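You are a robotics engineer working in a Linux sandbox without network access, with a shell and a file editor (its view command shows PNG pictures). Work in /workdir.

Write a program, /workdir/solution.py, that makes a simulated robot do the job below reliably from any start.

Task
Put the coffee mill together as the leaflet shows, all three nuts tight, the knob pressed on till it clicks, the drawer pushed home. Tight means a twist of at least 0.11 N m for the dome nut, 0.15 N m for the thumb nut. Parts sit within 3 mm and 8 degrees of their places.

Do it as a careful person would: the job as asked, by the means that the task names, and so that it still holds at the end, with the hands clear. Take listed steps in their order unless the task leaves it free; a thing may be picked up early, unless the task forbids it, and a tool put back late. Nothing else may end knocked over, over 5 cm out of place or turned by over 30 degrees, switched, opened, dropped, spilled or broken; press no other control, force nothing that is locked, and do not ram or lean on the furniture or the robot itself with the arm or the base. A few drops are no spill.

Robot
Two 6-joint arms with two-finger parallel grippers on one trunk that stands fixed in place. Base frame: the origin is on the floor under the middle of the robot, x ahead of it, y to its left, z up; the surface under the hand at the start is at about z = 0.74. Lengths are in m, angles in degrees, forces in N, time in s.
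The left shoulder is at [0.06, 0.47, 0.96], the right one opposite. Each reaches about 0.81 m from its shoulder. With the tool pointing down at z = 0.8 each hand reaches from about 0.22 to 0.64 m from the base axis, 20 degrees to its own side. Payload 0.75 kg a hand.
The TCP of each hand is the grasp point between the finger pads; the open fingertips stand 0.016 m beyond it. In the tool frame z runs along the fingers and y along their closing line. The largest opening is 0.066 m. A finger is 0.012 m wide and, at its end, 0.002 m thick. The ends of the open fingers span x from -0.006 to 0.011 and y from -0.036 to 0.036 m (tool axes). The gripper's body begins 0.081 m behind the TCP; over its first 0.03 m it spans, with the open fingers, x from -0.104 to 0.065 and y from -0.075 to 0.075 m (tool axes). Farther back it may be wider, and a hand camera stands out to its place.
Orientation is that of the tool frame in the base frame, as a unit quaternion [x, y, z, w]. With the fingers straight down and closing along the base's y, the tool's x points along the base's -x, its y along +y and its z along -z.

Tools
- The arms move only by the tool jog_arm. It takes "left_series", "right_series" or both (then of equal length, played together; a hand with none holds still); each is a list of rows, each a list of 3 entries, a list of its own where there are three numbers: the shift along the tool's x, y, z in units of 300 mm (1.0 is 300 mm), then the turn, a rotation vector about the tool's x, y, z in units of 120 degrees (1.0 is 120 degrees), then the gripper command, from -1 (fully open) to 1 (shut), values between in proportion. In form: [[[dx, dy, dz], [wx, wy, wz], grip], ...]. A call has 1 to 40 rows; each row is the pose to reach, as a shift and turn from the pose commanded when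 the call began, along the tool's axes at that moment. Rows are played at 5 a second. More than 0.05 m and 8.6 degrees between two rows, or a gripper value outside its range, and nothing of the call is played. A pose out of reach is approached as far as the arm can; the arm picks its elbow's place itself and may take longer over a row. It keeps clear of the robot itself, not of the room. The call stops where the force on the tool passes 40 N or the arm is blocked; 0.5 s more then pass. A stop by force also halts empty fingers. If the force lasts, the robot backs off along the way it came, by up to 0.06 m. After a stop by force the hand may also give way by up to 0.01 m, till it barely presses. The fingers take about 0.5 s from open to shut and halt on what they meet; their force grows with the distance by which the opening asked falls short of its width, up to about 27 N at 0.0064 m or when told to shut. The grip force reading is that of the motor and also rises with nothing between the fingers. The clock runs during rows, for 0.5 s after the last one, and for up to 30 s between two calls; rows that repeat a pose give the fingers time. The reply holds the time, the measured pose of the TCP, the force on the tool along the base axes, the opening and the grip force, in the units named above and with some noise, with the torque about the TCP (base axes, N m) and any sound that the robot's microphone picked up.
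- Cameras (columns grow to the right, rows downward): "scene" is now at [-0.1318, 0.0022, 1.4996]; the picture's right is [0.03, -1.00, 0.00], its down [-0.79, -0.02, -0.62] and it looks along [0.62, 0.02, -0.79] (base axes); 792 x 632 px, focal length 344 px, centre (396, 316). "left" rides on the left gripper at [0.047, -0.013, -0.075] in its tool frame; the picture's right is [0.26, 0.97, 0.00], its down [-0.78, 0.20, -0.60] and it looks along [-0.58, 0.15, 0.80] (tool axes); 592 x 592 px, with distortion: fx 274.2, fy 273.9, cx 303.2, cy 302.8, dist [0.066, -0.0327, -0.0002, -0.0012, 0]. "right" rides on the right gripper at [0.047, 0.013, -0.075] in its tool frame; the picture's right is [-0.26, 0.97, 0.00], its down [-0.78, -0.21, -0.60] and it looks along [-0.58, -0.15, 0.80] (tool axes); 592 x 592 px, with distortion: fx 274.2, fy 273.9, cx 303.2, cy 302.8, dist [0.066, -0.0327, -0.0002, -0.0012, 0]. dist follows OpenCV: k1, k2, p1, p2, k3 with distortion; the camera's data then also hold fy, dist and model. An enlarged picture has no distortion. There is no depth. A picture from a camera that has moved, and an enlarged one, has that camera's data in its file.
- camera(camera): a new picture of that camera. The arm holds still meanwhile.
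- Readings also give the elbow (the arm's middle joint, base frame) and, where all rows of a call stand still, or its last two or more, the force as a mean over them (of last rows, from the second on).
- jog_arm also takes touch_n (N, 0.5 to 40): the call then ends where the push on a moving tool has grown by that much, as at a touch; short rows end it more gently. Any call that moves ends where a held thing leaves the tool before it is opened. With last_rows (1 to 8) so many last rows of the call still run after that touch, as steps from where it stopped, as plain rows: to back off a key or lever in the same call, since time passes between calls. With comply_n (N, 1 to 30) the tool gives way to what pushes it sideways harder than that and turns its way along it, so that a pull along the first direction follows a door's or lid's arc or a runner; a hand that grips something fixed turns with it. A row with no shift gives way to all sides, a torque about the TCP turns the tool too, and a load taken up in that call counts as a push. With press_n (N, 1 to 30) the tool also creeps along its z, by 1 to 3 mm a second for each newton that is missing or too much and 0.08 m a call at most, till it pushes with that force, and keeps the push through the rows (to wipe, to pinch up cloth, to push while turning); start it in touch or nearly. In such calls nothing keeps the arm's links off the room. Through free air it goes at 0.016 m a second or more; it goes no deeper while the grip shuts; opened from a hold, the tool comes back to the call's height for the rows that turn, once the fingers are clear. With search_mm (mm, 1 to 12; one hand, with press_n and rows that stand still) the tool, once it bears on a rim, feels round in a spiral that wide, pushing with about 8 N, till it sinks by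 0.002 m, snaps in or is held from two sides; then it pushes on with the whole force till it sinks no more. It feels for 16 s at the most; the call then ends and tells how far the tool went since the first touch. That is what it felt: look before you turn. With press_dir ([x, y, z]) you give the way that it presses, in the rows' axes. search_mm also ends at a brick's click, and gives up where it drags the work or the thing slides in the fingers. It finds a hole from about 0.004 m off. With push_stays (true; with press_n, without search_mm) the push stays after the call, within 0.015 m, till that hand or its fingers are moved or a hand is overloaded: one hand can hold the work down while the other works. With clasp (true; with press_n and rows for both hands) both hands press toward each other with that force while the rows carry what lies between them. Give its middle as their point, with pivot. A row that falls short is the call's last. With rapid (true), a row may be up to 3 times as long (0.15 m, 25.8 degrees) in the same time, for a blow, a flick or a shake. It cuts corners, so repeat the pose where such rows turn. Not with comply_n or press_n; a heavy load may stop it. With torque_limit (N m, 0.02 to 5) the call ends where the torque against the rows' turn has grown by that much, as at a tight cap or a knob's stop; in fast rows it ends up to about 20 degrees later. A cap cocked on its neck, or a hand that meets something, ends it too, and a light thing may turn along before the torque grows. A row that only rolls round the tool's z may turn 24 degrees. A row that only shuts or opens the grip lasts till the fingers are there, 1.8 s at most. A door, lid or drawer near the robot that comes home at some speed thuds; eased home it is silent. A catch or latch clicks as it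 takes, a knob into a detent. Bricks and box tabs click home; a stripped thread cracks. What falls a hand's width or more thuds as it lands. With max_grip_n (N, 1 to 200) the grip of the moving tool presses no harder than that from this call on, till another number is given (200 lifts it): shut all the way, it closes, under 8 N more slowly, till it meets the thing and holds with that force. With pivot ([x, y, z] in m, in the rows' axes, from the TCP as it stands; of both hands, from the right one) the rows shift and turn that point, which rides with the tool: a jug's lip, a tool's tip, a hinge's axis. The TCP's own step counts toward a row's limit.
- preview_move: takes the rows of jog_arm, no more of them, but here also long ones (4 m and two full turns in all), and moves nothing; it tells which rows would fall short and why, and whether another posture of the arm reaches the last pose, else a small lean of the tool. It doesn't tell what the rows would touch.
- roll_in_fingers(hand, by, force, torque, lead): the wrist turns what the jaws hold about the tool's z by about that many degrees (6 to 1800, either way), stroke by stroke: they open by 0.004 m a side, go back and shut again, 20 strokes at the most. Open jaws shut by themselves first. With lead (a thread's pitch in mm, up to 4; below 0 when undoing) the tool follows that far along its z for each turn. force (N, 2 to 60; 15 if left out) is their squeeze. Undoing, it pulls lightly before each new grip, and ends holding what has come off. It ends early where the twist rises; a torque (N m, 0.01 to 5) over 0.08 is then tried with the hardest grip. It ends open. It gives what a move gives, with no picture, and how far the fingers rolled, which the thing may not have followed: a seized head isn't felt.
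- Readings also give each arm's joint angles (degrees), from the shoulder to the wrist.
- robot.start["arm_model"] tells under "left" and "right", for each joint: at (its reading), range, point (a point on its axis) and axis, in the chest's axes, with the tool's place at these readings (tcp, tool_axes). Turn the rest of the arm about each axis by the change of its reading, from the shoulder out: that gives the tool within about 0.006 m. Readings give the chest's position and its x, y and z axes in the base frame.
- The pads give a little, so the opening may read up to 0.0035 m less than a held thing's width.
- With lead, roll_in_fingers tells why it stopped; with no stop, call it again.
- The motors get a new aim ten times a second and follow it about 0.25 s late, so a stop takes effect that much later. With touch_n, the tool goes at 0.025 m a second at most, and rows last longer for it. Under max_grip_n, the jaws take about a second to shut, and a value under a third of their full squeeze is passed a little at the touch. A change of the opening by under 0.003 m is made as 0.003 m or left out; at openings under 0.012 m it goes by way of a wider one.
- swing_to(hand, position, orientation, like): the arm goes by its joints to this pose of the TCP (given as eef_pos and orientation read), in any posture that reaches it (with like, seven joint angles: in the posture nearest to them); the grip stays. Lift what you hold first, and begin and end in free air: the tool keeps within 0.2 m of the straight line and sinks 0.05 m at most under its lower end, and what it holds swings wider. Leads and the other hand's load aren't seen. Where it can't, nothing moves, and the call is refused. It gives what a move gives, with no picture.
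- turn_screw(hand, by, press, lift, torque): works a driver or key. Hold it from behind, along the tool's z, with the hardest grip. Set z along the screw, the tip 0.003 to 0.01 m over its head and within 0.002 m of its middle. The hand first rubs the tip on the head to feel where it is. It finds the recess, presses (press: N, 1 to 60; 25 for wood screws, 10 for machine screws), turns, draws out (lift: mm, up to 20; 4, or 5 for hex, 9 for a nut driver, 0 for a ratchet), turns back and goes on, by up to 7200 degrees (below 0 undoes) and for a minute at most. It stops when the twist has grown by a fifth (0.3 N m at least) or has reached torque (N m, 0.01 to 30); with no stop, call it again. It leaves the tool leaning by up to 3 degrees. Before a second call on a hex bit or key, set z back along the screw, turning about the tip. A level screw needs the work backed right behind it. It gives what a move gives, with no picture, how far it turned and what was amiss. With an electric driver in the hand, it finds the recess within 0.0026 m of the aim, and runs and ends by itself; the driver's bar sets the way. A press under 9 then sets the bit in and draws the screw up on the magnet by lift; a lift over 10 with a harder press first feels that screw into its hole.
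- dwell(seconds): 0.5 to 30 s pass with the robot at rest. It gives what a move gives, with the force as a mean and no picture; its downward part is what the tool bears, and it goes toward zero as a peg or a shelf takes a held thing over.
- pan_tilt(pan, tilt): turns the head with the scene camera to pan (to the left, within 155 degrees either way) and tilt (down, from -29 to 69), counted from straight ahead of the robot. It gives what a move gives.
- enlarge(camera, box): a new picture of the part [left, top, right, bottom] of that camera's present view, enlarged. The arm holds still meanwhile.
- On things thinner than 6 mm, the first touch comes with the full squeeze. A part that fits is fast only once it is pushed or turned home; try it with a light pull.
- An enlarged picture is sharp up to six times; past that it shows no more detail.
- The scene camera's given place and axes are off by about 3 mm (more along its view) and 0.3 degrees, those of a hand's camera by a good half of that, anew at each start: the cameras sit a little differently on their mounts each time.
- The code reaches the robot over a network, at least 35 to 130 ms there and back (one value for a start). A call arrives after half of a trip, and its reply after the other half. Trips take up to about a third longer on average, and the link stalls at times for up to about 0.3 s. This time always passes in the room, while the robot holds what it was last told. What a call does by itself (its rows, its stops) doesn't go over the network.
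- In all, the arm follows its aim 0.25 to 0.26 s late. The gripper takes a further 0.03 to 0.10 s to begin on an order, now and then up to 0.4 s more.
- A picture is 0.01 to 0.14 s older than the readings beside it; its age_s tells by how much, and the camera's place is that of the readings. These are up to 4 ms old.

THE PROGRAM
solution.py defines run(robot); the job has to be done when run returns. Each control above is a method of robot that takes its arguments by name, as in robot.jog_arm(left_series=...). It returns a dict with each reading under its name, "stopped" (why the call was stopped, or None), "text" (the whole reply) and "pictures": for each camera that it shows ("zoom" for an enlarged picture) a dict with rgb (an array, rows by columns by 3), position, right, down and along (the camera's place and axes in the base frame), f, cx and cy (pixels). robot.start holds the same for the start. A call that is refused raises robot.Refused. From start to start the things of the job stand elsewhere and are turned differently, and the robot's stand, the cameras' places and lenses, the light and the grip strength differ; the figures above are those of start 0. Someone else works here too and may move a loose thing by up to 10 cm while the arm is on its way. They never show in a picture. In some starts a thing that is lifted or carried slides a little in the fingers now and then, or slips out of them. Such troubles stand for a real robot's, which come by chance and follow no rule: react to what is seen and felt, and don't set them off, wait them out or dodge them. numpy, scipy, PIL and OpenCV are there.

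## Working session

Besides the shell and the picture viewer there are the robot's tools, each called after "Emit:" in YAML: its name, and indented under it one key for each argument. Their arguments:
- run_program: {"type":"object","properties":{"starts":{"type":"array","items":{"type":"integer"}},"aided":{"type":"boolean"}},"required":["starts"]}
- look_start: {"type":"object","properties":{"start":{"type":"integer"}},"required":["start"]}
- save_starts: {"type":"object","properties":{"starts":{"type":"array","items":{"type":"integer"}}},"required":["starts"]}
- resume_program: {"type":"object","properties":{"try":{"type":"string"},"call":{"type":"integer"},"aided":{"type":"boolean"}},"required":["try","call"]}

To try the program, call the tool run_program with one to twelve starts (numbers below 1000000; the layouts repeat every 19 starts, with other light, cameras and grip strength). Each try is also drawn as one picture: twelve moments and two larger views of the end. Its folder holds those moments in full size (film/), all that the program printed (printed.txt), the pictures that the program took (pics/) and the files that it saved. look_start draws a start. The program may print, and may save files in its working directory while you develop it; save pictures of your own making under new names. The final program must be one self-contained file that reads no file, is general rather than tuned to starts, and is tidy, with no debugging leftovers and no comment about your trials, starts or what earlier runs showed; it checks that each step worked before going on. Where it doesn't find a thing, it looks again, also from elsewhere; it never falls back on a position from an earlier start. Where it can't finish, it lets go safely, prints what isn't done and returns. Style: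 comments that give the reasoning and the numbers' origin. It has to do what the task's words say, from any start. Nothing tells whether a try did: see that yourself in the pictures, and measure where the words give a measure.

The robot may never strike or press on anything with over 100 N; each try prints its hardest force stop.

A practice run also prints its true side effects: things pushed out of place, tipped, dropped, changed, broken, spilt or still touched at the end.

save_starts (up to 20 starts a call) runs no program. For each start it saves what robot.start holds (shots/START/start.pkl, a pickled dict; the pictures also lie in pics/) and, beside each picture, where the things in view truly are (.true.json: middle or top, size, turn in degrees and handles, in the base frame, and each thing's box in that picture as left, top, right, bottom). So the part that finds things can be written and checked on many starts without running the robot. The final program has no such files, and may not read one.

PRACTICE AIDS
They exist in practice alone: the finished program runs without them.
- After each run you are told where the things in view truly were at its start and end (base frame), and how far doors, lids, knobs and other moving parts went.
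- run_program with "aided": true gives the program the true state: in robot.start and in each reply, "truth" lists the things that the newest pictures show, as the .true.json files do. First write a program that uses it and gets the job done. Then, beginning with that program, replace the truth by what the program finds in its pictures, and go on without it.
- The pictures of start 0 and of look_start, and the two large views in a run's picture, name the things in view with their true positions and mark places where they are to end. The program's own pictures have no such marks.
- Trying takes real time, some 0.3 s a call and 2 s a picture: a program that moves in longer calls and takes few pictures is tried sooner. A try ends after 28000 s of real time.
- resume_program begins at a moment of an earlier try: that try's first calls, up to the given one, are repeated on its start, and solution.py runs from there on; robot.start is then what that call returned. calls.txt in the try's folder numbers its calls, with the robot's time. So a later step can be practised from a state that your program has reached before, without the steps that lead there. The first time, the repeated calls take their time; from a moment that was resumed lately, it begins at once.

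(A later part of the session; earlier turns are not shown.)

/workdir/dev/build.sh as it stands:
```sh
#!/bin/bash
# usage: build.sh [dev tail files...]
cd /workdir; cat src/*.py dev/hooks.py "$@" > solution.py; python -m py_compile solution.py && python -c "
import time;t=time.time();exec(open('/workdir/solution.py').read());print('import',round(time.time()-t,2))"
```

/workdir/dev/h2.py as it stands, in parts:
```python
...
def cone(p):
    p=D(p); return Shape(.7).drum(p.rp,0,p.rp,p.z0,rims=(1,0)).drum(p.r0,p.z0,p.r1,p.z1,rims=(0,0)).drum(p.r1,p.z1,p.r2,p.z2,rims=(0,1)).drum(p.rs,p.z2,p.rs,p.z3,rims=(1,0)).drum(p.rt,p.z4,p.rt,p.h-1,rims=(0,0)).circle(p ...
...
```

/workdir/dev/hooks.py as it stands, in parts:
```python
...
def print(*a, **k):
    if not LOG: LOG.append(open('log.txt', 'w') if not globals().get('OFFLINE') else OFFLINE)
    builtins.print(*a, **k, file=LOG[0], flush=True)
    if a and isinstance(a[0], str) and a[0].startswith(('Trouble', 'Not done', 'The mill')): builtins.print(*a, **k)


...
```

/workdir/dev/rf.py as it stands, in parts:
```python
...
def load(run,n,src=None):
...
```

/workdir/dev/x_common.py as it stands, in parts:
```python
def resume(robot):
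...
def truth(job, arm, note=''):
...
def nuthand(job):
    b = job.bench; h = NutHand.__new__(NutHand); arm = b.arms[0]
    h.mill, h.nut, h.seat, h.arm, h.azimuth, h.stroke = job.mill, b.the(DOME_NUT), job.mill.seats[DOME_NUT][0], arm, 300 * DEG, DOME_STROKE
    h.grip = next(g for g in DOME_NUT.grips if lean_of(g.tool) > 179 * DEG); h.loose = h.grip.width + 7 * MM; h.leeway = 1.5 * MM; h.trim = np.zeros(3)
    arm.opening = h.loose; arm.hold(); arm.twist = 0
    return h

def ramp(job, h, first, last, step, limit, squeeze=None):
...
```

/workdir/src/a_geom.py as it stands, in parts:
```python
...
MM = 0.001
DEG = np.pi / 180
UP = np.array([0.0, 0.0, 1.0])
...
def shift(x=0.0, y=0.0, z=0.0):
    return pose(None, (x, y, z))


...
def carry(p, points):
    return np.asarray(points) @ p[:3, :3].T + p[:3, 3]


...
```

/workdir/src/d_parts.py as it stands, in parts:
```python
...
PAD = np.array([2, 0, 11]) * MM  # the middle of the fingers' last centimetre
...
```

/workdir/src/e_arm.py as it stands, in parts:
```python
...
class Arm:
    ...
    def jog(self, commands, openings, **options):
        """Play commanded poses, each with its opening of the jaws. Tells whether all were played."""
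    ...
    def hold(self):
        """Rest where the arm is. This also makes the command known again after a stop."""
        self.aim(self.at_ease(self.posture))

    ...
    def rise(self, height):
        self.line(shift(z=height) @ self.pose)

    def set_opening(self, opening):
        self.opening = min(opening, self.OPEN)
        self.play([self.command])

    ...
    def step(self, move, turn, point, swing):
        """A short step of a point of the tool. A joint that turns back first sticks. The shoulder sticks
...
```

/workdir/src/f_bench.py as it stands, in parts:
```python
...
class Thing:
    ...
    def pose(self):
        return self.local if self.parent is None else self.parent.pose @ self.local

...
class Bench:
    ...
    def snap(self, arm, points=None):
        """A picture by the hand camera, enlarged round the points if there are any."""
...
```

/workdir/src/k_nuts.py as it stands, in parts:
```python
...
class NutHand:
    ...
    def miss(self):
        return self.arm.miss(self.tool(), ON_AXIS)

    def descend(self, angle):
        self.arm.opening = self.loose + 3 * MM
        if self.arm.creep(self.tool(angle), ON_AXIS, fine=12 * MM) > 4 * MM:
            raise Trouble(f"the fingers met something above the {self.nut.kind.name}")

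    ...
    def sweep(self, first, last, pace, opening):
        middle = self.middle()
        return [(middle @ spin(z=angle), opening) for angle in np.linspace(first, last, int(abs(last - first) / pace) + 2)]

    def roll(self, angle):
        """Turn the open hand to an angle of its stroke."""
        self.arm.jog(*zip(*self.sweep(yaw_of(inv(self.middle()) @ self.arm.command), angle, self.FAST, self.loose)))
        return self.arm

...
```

Emit:
resume_program:
  try: "041_start1"
  call: 916
  aided: true

```text
start 1: the program crashed; ended at 1467 s after 36 calls; force stops 0; side effects: cm crank is still touched; picture: runs/046_start1/film.png
truly, at the start (base frame, m): mill case middle [0.374, 0.015, 0.786], turned 111.0 degrees; cone burr middle [0.433, 0.292, 0.796], turned -53.0 degrees; ring burr middle [0.575, 0.14, 0.751], turned 68.0 degrees; bean hopper middle [0.397, -0.265, 0.759], turned -110.0 degrees; shaft bush middle [0.503, 0.524, 0.749], turned -99.0 degrees; burr spring middle [0.321, 0.227, 0.748], turned 91.0 degrees; thrust collar middle [0.6, -0.22, 0.744], turned 178.0 degrees; mill crank middle [0.562, 0.029, 0.752], turned 112.0 degrees; grounds drawer middle [0.558, -0.081, 0.76], turned 72.0 degrees; thumb nut middle [0.504, 0.264, 0.751], turned -94.0 degrees; thumb nut middle [0.645, -0.183, 0.751], turned 68.0 degrees; dome nut middle [0.521, -0.275, 0.748], turned 28.0 degrees; crank knob middle [0.582, -0.418, 0.753], turned 148.0 degrees
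truly, at the end (base frame, m): mill case middle [0.369, 0.033, 0.786], turned 36.0 degrees; cone burr middle [0.371, 0.033, 0.856], turned 30.0 degrees; ring burr middle [0.369, 0.033, 0.823], turned 35.0 degrees; bean hopper middle [0.37, 0.033, 0.839], turned 36.0 degrees; shaft bush middle [0.371, 0.033, 0.858], turned -144.0 degrees; burr spring middle [0.372, 0.032, 0.875], turned 109.0 degrees; thrust collar middle [0.373, 0.033, 0.888], turned -134.0 degrees; mill crank middle [0.396, 0.005, 0.905], turned -51.0 degrees; grounds drawer middle [0.558, -0.081, 0.76], turned 72.0 degrees; thumb nut middle [0.312, -0.008, 0.835], turned -150.0 degrees; thumb nut middle [0.426, 0.074, 0.835], turned 85.0 degrees; dome nut middle [0.374, 0.033, 0.912], turned 77.0 degrees; crank knob middle [0.582, -0.418, 0.753], turned 148.0 degrees; coffee mill leaflet middle [0.758, 0.14, 0.873], turned -88.0 degrees; parts block middle [0.5, 0.39, 0.752], turned -90.0 degrees
-44->44 twist 0.11 stopped in row 5 (left hand):  | crank -52 play 8 tilts 3 2 nut 46 z [0.904, 0.921] cz 0.904
-44->44 twist 0.13 stopped in row 5 (left hand):  | crank -53 play 8 tilts 3 2 nut 46 z [0.904, 0.921] cz 0.904
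holder grips and lifts
gripped 14.5 crank -48 play 7 tilts 3 3 nut 47 z [0.904, 0.921] cz 0.904
lift -0.4 [ 6.7  4.  -2. ] crank -48 play 7 tilts 3 3 nut 47 z [0.904, 0.921] cz 0.904
lift -0.6 [-3.5 -2.3 -3.1] crank -49 play 6 tilts 4 3 nut 47 z [0.904, 0.921] cz 0.904
-44->44 twist 0.10 stopped in row 5 (left hand):  | crank -50 play 8 tilts 3 3 nut 46 z [0.904, 0.921] cz 0.904
lift 0.1 [-9.2 -5.  -4.6] crank -50 play 8 tilts 3 3 nut 47 z [0.904, 0.921] cz 0.904
-44->44 twist 0.06 stopped in row 5 (left hand):  | crank -51 play 9 tilts 3 3 nut 47 z [0.904, 0.921] cz 0.905
Traceback (most recent call last):
  File "solution.py", line 2747, in run
    side(job, 'side0.png')
    ^^^^
NameError: name 'side' is not defined. Did you mean: 'slice'?
```

```bash
cd /workdir; cat >> dev/x_common.py <<'E'

def side(job, name):
    b = job.bench; p = b.snap(b.arms[1], carry(job.mill.cone.pose, list(product((-.018, .018), (-.018, .018), (.06, .12)))))
    cv2.imwrite(name, p.rgb[..., ::-1])

def stroke(job, h, first, last, limit=None, pace=12):
    arm = h.roll(first * DEG)
    for _ in range(2):
        if abs(h.miss()[2]) > h.leeway:
            if h.miss()[2] > 0: arm.rise(h.miss()[2] + 0.012)
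            h.descend(first * DEG); h.roll(first * DEG)
    arm.set_opening(0)
    arm.jog(*zip(*h.sweep(first * DEG, last * DEG, pace * DEG, 0.0)), **({'torque_limit': limit} if limit else {}))
    stopped = arm.stopped[:30]; tw = arm.twist
    arm.set_opening(h.loose)
    truth(job, arm, f'{first}->{last} twist {tw:.2f} {stopped} |')
    return bool(stopped)
E
cat > dev/x4.py <<'E'

def run(robot):
    job = resume(robot); h = nuthand(job); b = job.bench; holder = b.arms[1]; holder.opening = 0.028
    builtins.print('undo')
    for _ in range(6): stroke(job, h, 44, -44)
    for _ in range(10):
        if stroke(job, h, -44, 44, 0.25): break
    stroke(job, h, -44, 44, 0.25)
    builtins.print('holder grips and lifts'); holder.hold(); z = holder.pose[2, 3]
    holder.jog([holder.command], [0.0], max_grip_n=10); holder.jog([holder.command] * 3, [0.0] * 3); truth(job, h.arm, f'gripped {holder.gap / MM:.1f}')
    for k in range(4):
        holder.step(0.0025 * UP, np.zeros(3), PAD, True)
        truth(job, h.arm, f'lift {(holder.pose[2, 3] - z) / MM:.1f} {holder.force}')
        if k: stroke(job, h, -44, 44, 0.25)
    side(job, 'side0.png')
E
bash dev/build.sh dev/blob.py dev/x_common.py dev/x4.py
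```

```text
(no output)
```

Emit:
resume_program:
  try: "041_start1"
  call: 916
  aided: true

```text
start 1: the program ran to its end; ended at 1584 s after 135 calls; force stops 0; side effects: cm crank is still touched; picture: runs/047_start1/film.png
truly, at the start (base frame, m): mill case middle [0.374, 0.015, 0.786], turned 111.0 degrees; cone burr middle [0.433, 0.292, 0.796], turned -53.0 degrees; ring burr middle [0.575, 0.14, 0.751], turned 68.0 degrees; bean hopper middle [0.397, -0.265, 0.759], turned -110.0 degrees; shaft bush middle [0.503, 0.524, 0.749], turned -99.0 degrees; burr spring middle [0.321, 0.227, 0.748], turned 91.0 degrees; thrust collar middle [0.6, -0.22, 0.744], turned 178.0 degrees; mill crank middle [0.562, 0.029, 0.752], turned 112.0 degrees; grounds drawer middle [0.558, -0.081, 0.76], turned 72.0 degrees; thumb nut middle [0.504, 0.264, 0.751], turned -94.0 degrees; thumb nut middle [0.645, -0.183, 0.751], turned 68.0 degrees; dome nut middle [0.521, -0.275, 0.748], turned 28.0 degrees; crank knob middle [0.582, -0.418, 0.753], turned 148.0 degrees
truly, at the end (base frame, m): mill case middle [0.369, 0.033, 0.786], turned 36.0 degrees; cone burr middle [0.371, 0.033, 0.856], turned 29.0 degrees; ring burr middle [0.369, 0.033, 0.823], turned 35.0 degrees; bean hopper middle [0.37, 0.033, 0.839], turned 36.0 degrees; shaft bush middle [0.371, 0.033, 0.858], turned -144.0 degrees; burr spring middle [0.372, 0.033, 0.875], turned 111.0 degrees; thrust collar middle [0.373, 0.033, 0.888], turned -132.0 degrees; mill crank middle [0.396, 0.005, 0.905], turned -52.0 degrees; grounds drawer middle [0.558, -0.081, 0.76], turned 72.0 degrees; thumb nut middle [0.312, -0.008, 0.835], turned -150.0 degrees; thumb nut middle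 [0.426, 0.074, 0.835], turned 85.0 degrees; dome nut middle [0.374, 0.034, 0.912], turned 76.0 degrees; crank knob middle [0.582, -0.418, 0.753], turned 148.0 degrees; coffee mill leaflet middle [0.758, 0.14, 0.873], turned -88.0 degrees; parts block middle [0.5, 0.39, 0.752], turned -90.0 degrees
undo
44->-44 twist -0.04  | crank -49 play 7 tilts 3 2 nut 138 z [0.904, 0.921] cz 0.904
44->-44 twist -0.07  | crank -50 play 5 tilts 4 2 nut 224 z [0.904, 0.921] cz 0.904
44->-44 twist -0.07  | crank -41 play 3 tilts 5 2 nut 301 z [0.904, 0.921] cz 0.903
44->-44 twist -0.05  | crank -42 play 1 tilts 6 2 nut 26 z [0.905, 0.922] cz 0.902
44->-44 twist -0.06  | crank -42 play -1 tilts 6 2 nut 110 z [0.905, 0.922] cz 0.902
44->-44 twist -0.07  | crank -41 play 0 tilts 7 2 nut 197 z [0.905, 0.922] cz 0.902
-44->44 twist 0.03  | crank -50 play 1 tilts 7 2 nut 120 z [0.905, 0.922] cz 0.902
-44->44 twist 0.08  | crank -50 play 2 tilts 6 2 nut 33 z [0.904, 0.922] cz 0.902
-44->44 twist 0.04  | crank -49 play 5 tilts 5 2 nut 307 z [0.904, 0.921] cz 0.903
-44->44 twist 0.05  | crank -49 play 5 tilts 4 2 nut 219 z [0.904, 0.921] cz 0.903
-44->44 twist 0.03  | crank -50 play 7 tilts 3 2 nut 134 z [0.904, 0.921] cz 0.904
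-44->44 twist 0.02  | crank -50 play 8 tilts 3 2 nut 48 z [0.904, 0.921] cz 0.904
-44->44 twist 0.08 stopped in row 5 (left hand):  | crank -52 play 9 tilts 3 2 nut 47 z [0.904, 0.921] cz 0.904
-44->44 twist 0.10 stopped in row 5 (left hand):  | crank -53 play 9 tilts 3 2 nut 47 z [0.904, 0.921] cz 0.904
holder grips and lifts
gripped 15.0 crank -47 play 8 tilts 3 3 nut 47 z [0.904, 0.921] cz 0.904
lift 0.8 [5.8 4.2 0.4] crank -48 play 7 tilts 3 3 nut 47 z [0.904, 0.921] cz 0.904
lift 2.0 [-8.4 -5.1  0.5] crank -49 play 6 tilts 3 3 nut 47 z [0.904, 0.921] cz 0.905
-44->44 twist 0.11 stopped in row 5 (left hand):  | crank -51 play 9 tilts 2 3 nut 47 z [0.904, 0.921] cz 0.905
lift 2.8 [-1.9 -2.6 -0.2] crank -51 play 8 tilts 2 3 nut 46 z [0.904, 0.921] cz 0.905
-44->44 twist 0.06 stopped in row 5 (left hand):  | crank -52 play 8 tilts 2 3 nut 47 z [0.904, 0.921] cz 0.905
lift 3.9 [-2.9 -1.5 -1.1] crank -51 play 8 tilts 3 3 nut 47 z [0.904, 0.921] cz 0.906
-44->44 twist 0.09 stopped in row 5 (left hand):  | crank -52 play 9 tilts 3 3 nut 47 z [0.904, 0.921] cz 0.905
```

```bash
cd /workdir; cat > /tmp/t.py <<'E'
import pickle,glob,sys,numpy as np
for run in sys.argv[1:]:
  seq={0:[],1:[]}
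  for f in sorted(glob.glob(f'/workdir/runs/{run}/fit*.pkl')):
    tr=pickle.load(open(f,'rb')).get('truth') or []
    tr=[t for t in tr if t['centre'][0]<1]
    c=[t for t in tr if t['name']=='mill case']
    if not c: continue
    c=c[0]; a=np.radians(c['yaw'])
    for t in tr:
        if t['name']=='thumb nut':
            d=np.array(t['centre'][:2])-c['centre'][:2]; x=d@[np.cos(a),np.sin(a)]; y=d@[-np.sin(a),np.cos(a)]
            if abs(abs(x)-.07)<.004 and abs(y)<.004 and t['foot_top_z'][0]<.835:
                e=(round((t['yaw']-c['yaw'])%360),round(t['foot_top_z'][0]*1000-740))
                s=seq[int(x>0)]
                if not s or abs(s[-1][0]-e[0])>1 or s[-1][1]!=e[1]: s.append(e)
  for s in seq.values():
    if s: print(run,s,'travel',(s[0][0]-s[-1][0])%360)
E
ls runs | tail -40 | tr '\n' ' '; python /tmp/t.py 041_start17 041_start18 041_start10 041_start1 $(ls runs | grep -E '^0(3[0-9]|40)'); grep -h "heard" runs/041_start1/log.txt | cut -c1-200 | head -20
```

```text
034_start23 034_start24 034_start25 034_start26 034_start27 034_start28 034_start29 034_start30 034_start31 035_start0 035_start2 035_start3 035_start8 036_start4 036_start5 036_start6 036_start7 037_start1 037_start3 037_start5 037_start6 038_start1 038_start10 038_start5 038_start6 039_start17 040_start1 040_start10 040_start17 040_start18 041_start1 041_start10 041_start17 041_start18 042_start1 043_start1 044_start1 045_start1 046_start1 047_start1 041_start17 [(176, 90), (157, 88), (71, 86), (158, 84), (153, 84)] travel 23
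041_start17 [(236, 90), (69, 88), (3, 85), (215, 84)] travel 21
041_start18 [(77, 92), (76, 90), (346, 88), (226, 86), (1, 84), (359, 84), (0, 84), (359, 84), (0, 84), (359, 84), (0, 84), (359, 84), (0, 84), (359, 84), (0, 84), (359, 84)] travel 78
041_start18 [(165, 92), (157, 92), (153, 90), (239, 89), (215, 87), (78, 85), (141, 84), (135, 84)] travel 30
041_start10 [(161, 90), (174, 88), (217, 86), (223, 84), (91, 84), (88, 84)] travel 73
041_start10 [(241, 90), (200, 88), (159, 86), (226, 84), (221, 84)] travel 20
041_start1 [(199, 90), (108, 88), (342, 85), (174, 84)] travel 25
041_start1 [(71, 90), (8, 88), (278, 86), (52, 84), (49, 84)] travel 22
030_start0 [(26, 90)] travel 0
031_start0 [(19, 90), (119, 89), (305, 89), (89, 88), (242, 88), (43, 87), (208, 86), (358, 86), (133, 85), (287, 85), (88, 84), (3, 84), (0, 84), (353, 84)] travel 26
035_start0 [(234, 90), (0, 89), (110, 89), (204, 88), (313, 87), (44, 86), (142, 86), (232, 85), (318, 84), (198, 84), (196, 84), (193, 84)] travel 41
035_start0 [(175, 90), (269, 89), (19, 89), (105, 88), (217, 87), (294, 86), (17, 86), (126, 85), (226, 84), (157, 84), (154, 84), (149, 84), (145, 84), (143, 84), (141, 84), (139, 84)] travel 36
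035_start3 [(135, 90), (294, 89), (40, 89), (135, 88), (261, 87), (28, 87), (140, 86), (218, 85), (1, 85), (118, 84), (111, 84), (108, 84), (105, 84)] travel 30
035_start3 [(195, 90), (264, 89), (334, 89), (71, 88), (165, 87), (246, 86), (310, 85), (43, 85), (150, 84), (110, 84), (108, 84), (106, 84)] travel 89
035_start8 [(98, 90), (160, 89), (247, 88), (340, 88), (94, 87), (194, 86), (287, 86), (39, 85), (128, 84), (79, 84), (81, 84), (73, 84)] travel 25
035_start8 [(12, 90), (85, 89), (138, 88), (193, 88), (247, 87), (20, 86), (73, 85), (144, 84), (331, 84), (322, 84)] travel 50
040_start1 [(199, 90), (110, 88), (32, 86), (182, 84), (177, 84)] travel 22
040_start10 [(173, 93), (175, 90), (103, 88), (52, 86), (145, 84), (143, 84), (138, 84), (134, 84), (132, 84)] travel 41
040_start10 [(271, 90), (196, 88), (94, 85), (259, 84), (250, 84)] travel 21
040_start17 [(174, 90), (151, 88), (67, 86), (156, 84), (152, 84)] travel 22
040_start17 [(233, 90), (186, 88), (72, 86), (221, 84), (209, 84)] travel 24
040_start18 [(76, 93), (76, 92), (76, 90), (290, 90), (141, 89), (355, 89), (207, 88), (58, 88), (272, 88), (126, 87), (344, 87), (204, 86), (60, 86), (273, 86), (345, 85), (68, 84), (59, 84), (53, 84)] travel 23
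040_start18 [(172, 90), (170, 90), (84, 88), (0, 85), (163, 84), (152, 84)] travel 20
   [1047 jog_arm] None heard: snap
```

```bash
cd /workdir; cat dev/x2.py; for r in 042 043; do echo == $r; cut -c1-150 runs/${r}_start1/printed.txt | head -70; done
```

```text
def run(robot):
    global truth
    job = resume(robot); h = nuthand(job); b = job.bench
    holder = b.arms[1]; holder.opening = 0.028; holder.hold(); b.withdraw(holder); b.park(holder)
    h.leave()
    truth = truth_thumb
    seat = job.mill.seats[THUMB_NUT][0]
    nut = min((t for t in b.things if t.kind is THUMB_NUT), key=lambda nut: norm(offset(nut.pose, seat.pose())[:2]))
    _, arm, azimuth = job.nuts.azimuths(nut, seat, THUMB_STROKE, THUMB_AZIMUTHS)[0]
    h = NutHand(job.mill, nut, seat, arm, azimuth, THUMB_STROKE)
    ramp(job, h, 16, -16, -4, 0.3)
    ramp(job, h, -24, 24, 6, 0.3)
    ramp(job, h, 16, -16, -4, 0.3)
== 042
start crank -51 play 8 tilts 3 2 nut 53 z [0.904, 0.921] cz 0.904
-- ramp -44 44 idle -0.04 miss [ 0.6 -0.1  0.2]
-44 read -44.1 twist -0.05 gap 22.9 z 0.1 | crank -51 play 8 tilts 3 2 nut 54 z [0.904, 0.921] cz 0.904
-36 read -36.5 twist 0.09 gap 22.9 z 0.1 | crank -52 play 8 tilts 3 2 nut 47 z [0.904, 0.921] cz 0.904
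-28 read -29.2 twist 0.16 gap 22.9 z 0.4 | crank -53 play 13 tilts 3 2 nut 47 z [0.904, 0.921] cz 0.904
-20 read -21.2 twist 0.19 gap 22.4 z 0.3 | crank -53 play 14 tilts 3 3 nut 47 z [0.904, 0.921] cz 0.904
-12 read -13.4 twist 0.30 gap 22.4 z 0.4 | crank -53 play 17 tilts 3 3 nut 47 z [0.904, 0.921] cz 0.904
open crank -52 play 8 tilts 3 2 nut 47 z [0.904, 0.921] cz 0.904
-- ramp -44 44 idle -0.01 miss [-0.6 -0.9  1.3]
-44 read -44.1 twist -0.01 gap 23.1 z 1.2 | crank -52 play 8 tilts 3 2 nut 47 z [0.904, 0.921] cz 0.904
-36 read -36.9 twist 0.17 gap 23.1 z -0.2 | crank -53 play 14 tilts 3 2 nut 47 z [0.905, 0.922] cz 0.905
-28 read -29.3 twist 0.27 gap 23.1 z 0.3 | crank -54 play 16 tilts 3 3 nut 47 z [0.904, 0.922] cz 0.905
-20 read -20.7 twist 0.18 gap 22.7 z 0.1 | crank -54 play 14 tilts 3 3 nut 47 z [0.904, 0.922] cz 0.905
-12 read -13.1 twist 0.33 gap 22.4 z 0.2 | crank -54 play 17 tilts 3 3 nut 47 z [0.904, 0.922] cz 0.905
open crank -52 play 9 tilts 3 2 nut 47 z [0.904, 0.921] cz 0.904
-- ramp -44 44 idle -0.05 miss [-0.7 -1.2  1.1]
-44 read -44.0 twist -0.01 gap 22.9 z 1.1 | crank -52 play 8 tilts 2 2 nut 47 z [0.904, 0.921] cz 0.904
-36 read -37.1 twist 0.22 gap 22.9 z 1.1 | crank -53 play 14 tilts 2 2 nut 47 z [0.904, 0.921] cz 0.904
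-28 read -29.2 twist 0.24 gap 23.1 z 1.5 | crank -53 play 16 tilts 3 2 nut 47 z [0.904, 0.921] cz 0.904
-20 read -20.8 twist 0.18 gap 22.7 z 1.6 | crank -54 play 14 tilts 3 3 nut 47 z [0.904, 0.921] cz 0.904
-12 read -13.1 twist 0.30 gap 22.4 z 1.6 | crank -54 play 17 tilts 3 3 nut 47 z [0.904, 0.921] cz 0.904
open crank -52 play 8 tilts 3 2 nut 46 z [0.904, 0.921] cz 0.904
-- ramp 30 -30 idle -0.01 miss [-0.  -0.3  1.5]
30 read 30.1 twist 0.00 gap 22.7 z 1.4 | crank -52 play 8 tilts 3 2 nut 47 z [0.904, 0.921] cz 0.904
25 read 25.0 twist -0.01 gap 22.7 z 1.4 | crank -47 play 8 tilts 3 2 nut 47 z [0.904, 0.921] cz 0.904
20 read 20.4 twist -0.02 gap 22.7 z 1.4 | crank -43 play 7 tilts 3 2 nut 47 z [0.904, 0.921] cz 0.904
15 read 15.3 twist -0.04 gap 22.7 z 1.4 | crank -41 play 5 tilts 3 2 nut 48 z [0.904, 0.921] cz 0.904
10 read 10.6 twist -0.06 gap 22.7 z 1.4 | crank -41 play 4 tilts 3 2 nut 52 z [0.904, 0.921] cz 0.904
5 read 5.4 twist -0.07 gap 22.7 z 1.3 | crank -41 play 3 tilts 3 2 nut 56 z [0.904, 0.921] cz 0.904
0 read 0.4 twist -0.05 gap 22.7 z 1.4 | crank -41 play 3 tilts 3 2 nut 61 z [0.904, 0.921] cz 0.904
-5 read -4.4 twist -0.03 gap 22.7 z 1.4 | crank -41 play 2 tilts 3 2 nut 65 z [0.904, 0.921] cz 0.904
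-10 read -9.4 twist -0.04 gap 22.7 z 1.4 | crank -41 play 2 tilts 3 2 nut 70 z [0.904, 0.921] cz 0.904
-15 read -14.6 twist -0.04 gap 22.7 z 1.4 | crank -41 play 2 tilts 3 2 nut 75 z [0.904, 0.921] cz 0.904
-20 read -19.9 twist -0.05 gap 22.7 z 1.4 | crank -41 play 2 tilts 4 2 nut 80 z [0.904, 0.921] cz 0.904
-25 read -24.7 twist -0.06 gap 22.7 z 1.4 | crank -41 play 1 tilts 4 2 nut 84 z [0.904, 0.921] cz 0.904
-30 read -29.6 twist -0.06 gap 22.7 z 1.3 | crank -41 play 1 tilts 4 2 nut 89 z [0.904, 0.921] cz 0.904
open crank -41 play 1 tilts 3 2 nut 89 z [0.904, 0.921] cz 0.903
== 043
-- ramp 16 -16 idle -0.03 miss [-0.2  0.   1.3]
16 read 15.9 twist 0.00 gap 19.8 z 1.2 | yaw -150.0 z 0.824
12 read 13.1 twist -0.28 gap 19.8 z 1.3 | yaw -150.0 z 0.824
8 read 8.9 twist -0.15 gap 19.8 z 1.3 | yaw -150.0 z 0.824
4 read 4.4 twist -0.10 gap 19.8 z 1.3 | yaw -149.0 z 0.824
0 read 0.6 twist -0.07 gap 19.6 z 1.3 | yaw -149.0 z 0.824
-4 read -3.2 twist -0.13 gap 19.4 z 1.3 | yaw -149.0 z 0.824
-8 read -6.6 twist -0.33 gap 19.4 z 1.3 | yaw -149.0 z 0.824
open yaw -148.0 z 0.824
-- ramp -24 24 idle -0.02 miss [0.4 0.  1.5]
-24 read -24.0 twist -0.07 gap 19.8 z 1.4 | yaw -148.0 z 0.824
-18 read -19.0 twist 0.20 gap 19.8 z 1.1 | yaw -149.0 z 0.824
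-12 read -13.0 twist 0.18 gap 19.8 z 1.2 | yaw -149.0 z 0.824
-6 read -7.0 twist 0.17 gap 19.4 z 1.2 | yaw -149.0 z 0.824
0 read -1.4 twist 0.31 gap 19.4 z 1.2 | yaw -149.0 z 0.824
open yaw -149.0 z 0.824
-- ramp 16 -16 idle -0.0 miss [0.9 0.9 1.1]
16 read 15.8 twist -0.03 gap 19.8 z 1.0 | yaw -149.0 z 0.824
12 read 13.2 twist -0.25 gap 19.8 z 1.0 | yaw -149.0 z 0.824
8 read 8.9 twist -0.26 gap 19.8 z 1.0 | yaw -148.0 z 0.824
4 read 4.8 twist -0.23 gap 19.8 z 1.0 | yaw -148.0 z 0.824
0 read 0.7 twist -0.13 gap 19.6 z 1.0 | yaw -148.0 z 0.824
-4 read -3.3 twist -0.20 gap 19.4 z 1.0 | yaw -148.0 z 0.824
-8 read -7.2 twist -0.24 gap 19.4 z 1.0 | yaw -147.0 z 0.824
-12 read -10.8 twist -0.28 gap 19.4 z 1.0 | yaw -144.0 z 0.824
-16 read -14.7 twist -0.28 gap 19.4 z 1.0 | yaw -140.0 z 0.824
open yaw -140.0 z 0.824
```

```bash
cd /workdir; cat > dev/x5.py <<'E'

def run(robot):
    job = resume(robot); h = nuthand(job); b = job.bench; holder = b.arms[1]; holder.opening = 0.028
    builtins.print('undo')
    for k in range(26):
        stroke(job, h, 44, -44, pace=23)
        if k < 22: h.nut.local = shift(z=0.24 * MM) @ h.nut.local
    side(job, 'side0.png')
    builtins.print('redo')
    for k in range(30):
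        if stroke(job, h, -44, 44, 0.12, pace=23): break
        h.nut.local = shift(z=-0.235 * MM) @ h.nut.local
    for _ in range(3): ramp(job, h, -44, 44, 8, 0.27)
    side(job, 'side1.png')
    ramp(job, h, 40, -40, -5, 1)
E
bash dev/build.sh dev/blob.py dev/x_common.py dev/x5.py
```

```text
(no output)
```

Emit:
resume_program:
  try: "041_start1"
  call: 916
  aided: true

```text
start 1: the program ran to its end; ended at 1944 s after 482 calls; force stops 0; side effects: none; picture: runs/048_start1/film.png
truly, at the start (base frame, m): mill case middle [0.374, 0.015, 0.786], turned 111.0 degrees; cone burr middle [0.433, 0.292, 0.796], turned -53.0 degrees; ring burr middle [0.575, 0.14, 0.751], turned 68.0 degrees; bean hopper middle [0.397, -0.265, 0.759], turned -110.0 degrees; shaft bush middle [0.503, 0.524, 0.749], turned -99.0 degrees; burr spring middle [0.321, 0.227, 0.748], turned 91.0 degrees; thrust collar middle [0.6, -0.22, 0.744], turned 178.0 degrees; mill crank middle [0.562, 0.029, 0.752], turned 112.0 degrees; grounds drawer middle [0.558, -0.081, 0.76], turned 72.0 degrees; thumb nut middle [0.504, 0.264, 0.751], turned -94.0 degrees; thumb nut middle [0.645, -0.183, 0.751], turned 68.0 degrees; dome nut middle [0.521, -0.275, 0.748], turned 28.0 degrees; crank knob middle [0.582, -0.418, 0.753], turned 148.0 degrees
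truly, at the end (base frame, m): mill case middle [0.369, 0.033, 0.786], turned 36.0 degrees; cone burr middle [0.37, 0.032, 0.856], turned 41.0 degrees; ring burr middle [0.369, 0.033, 0.823], turned 35.0 degrees; bean hopper middle [0.37, 0.033, 0.839], turned 36.0 degrees; shaft bush middle [0.37, 0.032, 0.858], turned -144.0 degrees; burr spring middle [0.371, 0.032, 0.875], turned 113.0 degrees; thrust collar middle [0.371, 0.031, 0.887], turned -126.0 degrees; mill crank middle [0.399, 0.008, 0.904], turned -39.0 degrees; grounds drawer middle [0.558, -0.081, 0.76], turned 72.0 degrees; thumb nut middle [0.312, -0.008, 0.835], turned -150.0 degrees; thumb nut middle [0.426, 0.074, 0.835], turned 85.0 degrees; dome nut middle [0.371, 0.031, 0.912], turned -90.0 degrees; crank knob middle [0.582, -0.418, 0.753], turned 148.0 degrees; coffee mill leaflet middle [0.758, 0.14, 0.873], turned -88.0 degrees; parts block middle [0.5, 0.39, 0.752], turned -90.0 degrees
 tilts 2 2 nut 188 z [0.903, 0.92] cz 0.904
-28 read -29.5 twist 0.20 gap 22.9 z 1.1 | crank -53 play 12 tilts 2 2 nut 182 z [0.903, 0.92] cz 0.904
-20 read -21.2 twist 0.28 gap 22.9 z 1.2 | crank -53 play 12 tilts 2 2 nut 174 z [0.903, 0.92] cz 0.904
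open crank -53 play 11 tilts 2 2 nut 173 z [0.903, 0.92] cz 0.904
-- ramp -44 44 idle -0.0 miss [ 0.1 -0.3  3.6]
-44 read -44.0 twist 0.01 gap 22.9 z 3.4 | crank -52 play 10 tilts 2 2 nut 174 z [0.903, 0.92] cz 0.904
-36 read -37.4 twist 0.27 gap 22.9 z 3.2 | crank -54 play 10 tilts 3 3 nut 173 z [0.903, 0.92] cz 0.904
open crank -52 play 12 tilts 2 2 nut 175 z [0.903, 0.92] cz 0.904
-- ramp 40 -40 idle 0.03 miss [0.1 0.4 0.5]
40 read 39.9 twist 0.04 gap 23.1 z 0.7 | crank -50 play 11 tilts 2 2 nut 174 z [0.903, 0.92] cz 0.904
35 read 35.6 twist -0.08 gap 23.1 z 0.7 | crank -45 play 12 tilts 2 2 nut 175 z [0.903, 0.92] cz 0.904
30 read 30.6 twist -0.07 gap 23.1 z 0.7 | crank -41 play 11 tilts 2 2 nut 175 z [0.903, 0.92] cz 0.904
25 read 25.9 twist -0.16 gap 22.9 z 1.1 | crank -40 play 11 tilts 2 2 nut 175 z [0.903, 0.92] cz 0.904
20 read 20.5 twist -0.09 gap 22.7 z 0.1 | crank -39 play 12 tilts 2 2 nut 176 z [0.904, 0.921] cz 0.905
15 read 16.3 twist -0.22 gap 22.4 z 0.2 | crank -39 play 11 tilts 2 2 nut 176 z [0.904, 0.921] cz 0.905
10 read 11.0 twist -0.23 gap 22.4 z 0.6 | crank -39 play 10 tilts 2 2 nut 180 z [0.904, 0.92] cz 0.905
5 read 6.4 twist -0.26 gap 22.4 z 0.8 | crank -39 play 9 tilts 2 2 nut 183 z [0.903, 0.92] cz 0.904
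0 read 0.9 twist -0.24 gap 22.4 z 0.9 | crank -39 play 9 tilts 2 2 nut 188 z [0.903, 0.92] cz 0.904
-5 read -3.5 twist -0.21 gap 22.4 z 0.9 | crank -39 play 9 tilts 2 2 nut 193 z [0.903, 0.92] cz 0.904
-10 read -8.7 twist -0.18 gap 22.4 z 0.9 | crank -39 play 9 tilts 2 2 nut 198 z [0.903, 0.92] cz 0.904
-15 read -14.0 twist -0.19 gap 22.4 z 0.9 | crank -39 play 9 tilts 2 2 nut 203 z [0.903, 0.92] cz 0.904
-20 read -19.0 twist -0.19 gap 22.4 z 0.9 | crank -39 play 9 tilts 2 1 nut 208 z [0.903, 0.92] cz 0.904
-25 read -23.9 twist -0.22 gap 22.4 z 0.9 | crank -39 play 9 tilts 1 1 nut 213 z [0.903, 0.92] cz 0.904
-30 read -28.7 twist -0.20 gap 22.4 z 0.9 | crank -39 play 9 tilts 1 1 nut 218 z [0.903, 0.92] cz 0.904
-35 read -33.8 twist -0.18 gap 22.4 z 0.9 | crank -39 play 8 tilts 1 1 nut 222 z [0.903, 0.92] cz 0.904
-40 read -39.1 twist -0.21 gap 22.4 z 0.9 | crank -39 play 8 tilts 1 1 nut 227 z [0.903, 0.92] cz 0.904
open crank -39 play 10 tilts 2 2 nut 229 z [0.903, 0.92] cz 0.904
```

```bash
cd /workdir; cut -c1-150 runs/048_start1/printed.txt | head -100
```

```text
undo
44->-44 twist -0.03  | crank -50 play 7 tilts 3 2 nut 139 z [0.904, 0.921] cz 0.904
44->-44 twist -0.06  | crank -50 play 6 tilts 4 2 nut 225 z [0.904, 0.921] cz 0.904
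44->-44 twist -0.05  | crank -42 play -2 tilts 5 2 nut 296 z [0.904, 0.921] cz 0.903
44->-44 twist -0.02  | crank -41 play -2 tilts 6 2 nut 21 z [0.905, 0.921] cz 0.902
44->-44 twist -0.03  | crank -41 play -2 tilts 6 2 nut 106 z [0.905, 0.922] cz 0.902
44->-44 twist -0.07  | crank -40 play -1 tilts 7 2 nut 192 z [0.905, 0.922] cz 0.902
44->-44 twist -0.03  | crank -40 play 0 tilts 8 2 nut 281 z [0.905, 0.922] cz 0.901
44->-44 twist -0.05  | crank -40 play 0 tilts 8 2 nut 10 z [0.905, 0.922] cz 0.901
44->-44 twist -0.02  | crank -41 play -1 tilts 8 2 nut 99 z [0.906, 0.922] cz 0.901
44->-44 twist -0.02  | crank -41 play 0 tilts 8 2 nut 188 z [0.906, 0.923] cz 0.901
44->-44 twist -0.05  | crank -41 play 0 tilts 8 2 nut 276 z [0.906, 0.923] cz 0.901
44->-44 twist -0.08  | crank -41 play 0 tilts 8 2 nut 3 z [0.906, 0.923] cz 0.901
44->-44 twist -0.12  | crank -41 play -1 tilts 8 2 nut 90 z [0.906, 0.923] cz 0.901
44->-44 twist -0.03  | crank -41 play -1 tilts 8 2 nut 176 z [0.906, 0.924] cz 0.901
44->-44 twist -0.05  | crank -41 play -1 tilts 8 2 nut 262 z [0.907, 0.924] cz 0.901
44->-44 twist -0.01  | crank -41 play 0 tilts 8 2 nut 347 z [0.907, 0.924] cz 0.901
44->-44 twist -0.03  | crank -40 play 0 tilts 8 2 nut 73 z [0.907, 0.924] cz 0.901
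44->-44 twist -0.05  | crank -40 play 0 tilts 8 2 nut 162 z [0.907, 0.924] cz 0.901
44->-44 twist -0.01  | crank -40 play 0 tilts 8 2 nut 251 z [0.907, 0.924] cz 0.901
44->-44 twist -0.01  | crank -40 play 0 tilts 8 2 nut 340 z [0.908, 0.925] cz 0.901
44->-44 twist -0.08  | crank -40 play 0 tilts 8 2 nut 68 z [0.908, 0.925] cz 0.901
44->-44 twist -0.03  | crank -40 play 0 tilts 8 2 nut 157 z [0.908, 0.925] cz 0.901
44->-44 twist -0.01  | crank -40 play 0 tilts 8 2 nut 245 z [0.908, 0.925] cz 0.901
44->-44 twist -0.04  | crank -40 play 0 tilts 8 2 nut 333 z [0.908, 0.925] cz 0.901
44->-44 twist -0.03  | crank -41 play 0 tilts 8 2 nut 61 z [0.908, 0.926] cz 0.901
44->-44 twist -0.04  | crank -41 play -1 tilts 8 2 nut 148 z [0.908, 0.926] cz 0.901
redo
-44->44 twist 0.03  | crank -45 play 0 tilts 8 2 nut 65 z [0.908, 0.925] cz 0.901
-44->44 twist 0.04  | crank -49 play 0 tilts 8 2 nut 342 z [0.908, 0.925] cz 0.901
-44->44 twist 0.07  | crank -50 play 0 tilts 8 2 nut 257 z [0.908, 0.925] cz 0.901
-44->44 twist 0.04  | crank -50 play 0 tilts 8 2 nut 171 z [0.908, 0.925] cz 0.901
-44->44 twist 0.02  | crank -50 play 0 tilts 8 2 nut 85 z [0.908, 0.925] cz 0.901
-44->44 twist 0.01  | crank -49 play 1 tilts 7 1 nut 357 z [0.908, 0.924] cz 0.901
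-44->44 twist 0.02  | crank -50 play 0 tilts 8 2 nut 269 z [0.907, 0.924] cz 0.901
-44->44 twist 0.02  | crank -49 play 1 tilts 8 2 nut 181 z [0.907, 0.924] cz 0.901
-44->44 twist 0.06  | crank -49 play 1 tilts 8 2 nut 94 z [0.907, 0.924] cz 0.901
-44->44 twist 0.03  | crank -50 play 0 tilts 8 2 nut 6 z [0.907, 0.924] cz 0.901
-44->44 twist 0.03  | crank -50 play 0 tilts 8 2 nut 278 z [0.907, 0.923] cz 0.901
-44->44 twist -0.01  | crank -50 play 0 tilts 8 2 nut 191 z [0.906, 0.923] cz 0.901
-44->44 twist 0.04  | crank -50 play 0 tilts 8 2 nut 105 z [0.906, 0.923] cz 0.901
-44->44 twist 0.03  | crank -50 play 0 tilts 8 2 nut 18 z [0.906, 0.923] cz 0.901
-44->44 twist -0.02  | crank -50 play 0 tilts 8 2 nut 291 z [0.906, 0.923] cz 0.901
-44->44 twist -0.01  | crank -50 play 0 tilts 8 2 nut 205 z [0.906, 0.922] cz 0.901
-44->44 twist 0.05  | crank -50 play 0 tilts 8 2 nut 118 z [0.905, 0.922] cz 0.901
-44->44 twist 0.01  | crank -50 play 0 tilts 8 2 nut 31 z [0.905, 0.922] cz 0.901
-44->44 twist 0.04  | crank -51 play 0 tilts 7 2 nut 304 z [0.905, 0.922] cz 0.901
-44->44 twist 0.03  | crank -50 play 1 tilts 7 2 nut 215 z [0.905, 0.922] cz 0.902
-44->44 twist 0.02  | crank -49 play 3 tilts 6 2 nut 128 z [0.905, 0.922] cz 0.902
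-44->44 twist 0.02  | crank -49 play 4 tilts 5 2 nut 41 z [0.904, 0.921] cz 0.903
-44->44 twist 0.05  | crank -49 play 6 tilts 4 2 nut 315 z [0.904, 0.921] cz 0.903
-44->44 twist 0.00  | crank -49 play 7 tilts 3 2 nut 229 z [0.904, 0.921] cz 0.904
-44->44 twist 0.01  | crank -50 play 8 tilts 3 2 nut 143 z [0.904, 0.921] cz 0.904
-44->44 twist 0.02  | crank -50 play 9 tilts 2 2 nut 58 z [0.904, 0.921] cz 0.904
-44->44 twist 0.13  | crank -51 play 9 tilts 2 2 nut 334 z [0.903, 0.92] cz 0.904
-44->44 twist -0.05 stopped in row 5 (left hand):  | crank -50 play 10 tilts 2 2 nut 251 z [0.903, 0.92] cz 0.904
-- ramp -44 44 idle -0.02 miss [ 0.1 -0.3  0.7]
-44 read -44.0 twist -0.05 gap 22.9 z 0.7 | crank -50 play 10 tilts 1 1 nut 251 z [0.903, 0.92] cz 0.904
-36 read -37.1 twist 0.19 gap 22.9 z 0.6 | crank -53 play 10 tilts 2 2 nut 247 z [0.903, 0.92] cz 0.904
-28 read -28.8 twist 0.20 gap 22.9 z 0.4 | crank -53 play 10 tilts 2 2 nut 239 z [0.903, 0.92] cz 0.904
-20 read -21.1 twist 0.22 gap 22.9 z 0.5 | crank -53 play 10 tilts 2 2 nut 231 z [0.903, 0.92] cz 0.904
-12 read -13.2 twist 0.21 gap 22.9 z 0.4 | crank -53 play 11 tilts 2 2 nut 225 z [0.903, 0.92] cz 0.904
-4 read -4.9 twist 0.18 gap 22.9 z 0.5 | crank -53 play 11 tilts 2 2 nut 216 z [0.903, 0.92] cz 0.904
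4 read 2.6 twist 0.23 gap 22.9 z 0.5 | crank -53 play 11 tilts 2 2 nut 209 z [0.903, 0.92] cz 0.904
12 read 10.8 twist 0.24 gap 22.9 z 0.5 | crank -53 play 11 tilts 2 2 nut 201 z [0.903, 0.92] cz 0.904
20 read 19.0 twist 0.28 gap 22.9 z 0.5 | crank -53 play 11 tilts 2 2 nut 193 z [0.903, 0.92] cz 0.904
open crank -52 play 12 tilts 2 2 nut 194 z [0.903, 0.92] cz 0.904
-- ramp -44 44 idle -0.02 miss [-0.  -0.2  0.7]
-44 read -44.0 twist -0.00 gap 22.9 z 0.8 | crank -52 play 11 tilts 2 2 nut 194 z [0.903, 0.92] cz 0.904
-36 read -37.2 twist 0.26 gap 22.9 z 1.1 | crank -53 play 11 tilts 2 2 nut 188 z [0.903, 0.92] cz 0.904
-28 read -29.5 twist 0.20 gap 22.9 z 1.1 | crank -53 play 12 tilts 2 2 nut 182 z [0.903, 0.92] cz 0.904
-20 read -21.2 twist 0.28 gap 22.9 z 1.2 | crank -53 play 12 tilts 2 2 nut 174 z [0.903, 0.92] cz 0.904
open crank -53 play 11 tilts 2 2 nut 173 z [0.903, 0.92] cz 0.904
-- ramp -44 44 idle -0.0 miss [ 0.1 -0.3  3.6]
-44 read -44.0 twist 0.01 gap 22.9 z 3.4 | crank -52 play 10 tilts 2 2 nut 174 z [0.903, 0.92] cz 0.904
-36 read -37.4 twist 0.27 gap 22.9 z 3.2 | crank -54 play 10 tilts 3 3 nut 173 z [0.903, 0.92] cz 0.904
open crank -52 play 12 tilts 2 2 nut 175 z [0.903, 0.92] cz 0.904
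-- ramp 40 -40 idle 0.03 miss [0.1 0.4 0.5]
40 read 39.9 twist 0.04 gap 23.1 z 0.7 | crank -50 play 11 tilts 2 2 nut 174 z [0.903, 0.92] cz 0.904
35 read 35.6 twist -0.08 gap 23.1 z 0.7 | crank -45 play 12 tilts 2 2 nut 175 z [0.903, 0.92] cz 0.904
30 read 30.6 twist -0.07 gap 23.1 z 0.7 | crank -41 play 11 tilts 2 2 nut 175 z [0.903, 0.92] cz 0.904
25 read 25.9 twist -0.16 gap 22.9 z 1.1 | crank -40 play 11 tilts 2 2 nut 175 z [0.903, 0.92] cz 0.904
20 read 20.5 twist -0.09 gap 22.7 z 0.1 | crank -39 play 12 tilts 2 2 nut 176 z [0.904, 0.921] cz 0.905
15 read 16.3 twist -0.22 gap 22.4 z 0.2 | crank -39 play 11 tilts 2 2 nut 176 z [0.904, 0.921] cz 0.905
10 read 11.0 twist -0.23 gap 22.4 z 0.6 | crank -39 play 10 tilts 2 2 nut 180 z [0.904, 0.92] cz 0.905
5 read 6.4 twist -0.26 gap 22.4 z 0.8 | crank -39 play 9 tilts 2 2 nut 183 z [0.903, 0.92] cz 0.904
0 read 0.9 twist -0.24 gap 22.4 z 0.9 | crank -39 play 9 tilts 2 2 nut 188 z [0.903, 0.92] cz 0.904
-5 read -3.5 twist -0.21 gap 22.4 z 0.9 | crank -39 play 9 tilts 2 2 nut 193 z [0.903, 0.92] cz 0.904
-10 read -8.7 twist -0.18 gap 22.4 z 0.9 | crank -39 play 9 tilts 2 2 nut 198 z [0.903, 0.92] cz 0.904
-15 read -14.0 twist -0.19 gap 22.4 z 0.9 | crank -39 play 9 tilts 2 2 nut 203 z [0.903, 0.92] cz 0.904
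-20 read -19.0 twist -0.19 gap 22.4 z 0.9 | crank -39 play 9 tilts 2 1 nut 208 z [0.903, 0.92] cz 0.904
-25 read -23.9 twist -0.22 gap 22.4 z 0.9 | crank -39 play 9 tilts 1 1 nut 213 z [0.903, 0.92] cz 0.904
-30 read -28.7 twist -0.20 gap 22.4 z 0.9 | crank -39 play 9 tilts 1 1 nut 218 z [0.903, 0.92] cz 0.904
-35 read -33.8 twist -0.18 gap 22.4 z 0.9 | crank -39 play 8 tilts 1 1 nut 222 z [0.903, 0.92] cz 0.904
-40 read -39.1 twist -0.21 gap 22.4 z 0.9 | crank -39 play 8 tilts 1 1 nut 227 z [0.903, 0.92] cz 0.904
open crank -39 play 10 tilts 2 2 nut 229 z [0.903, 0.92] cz 0.904
```

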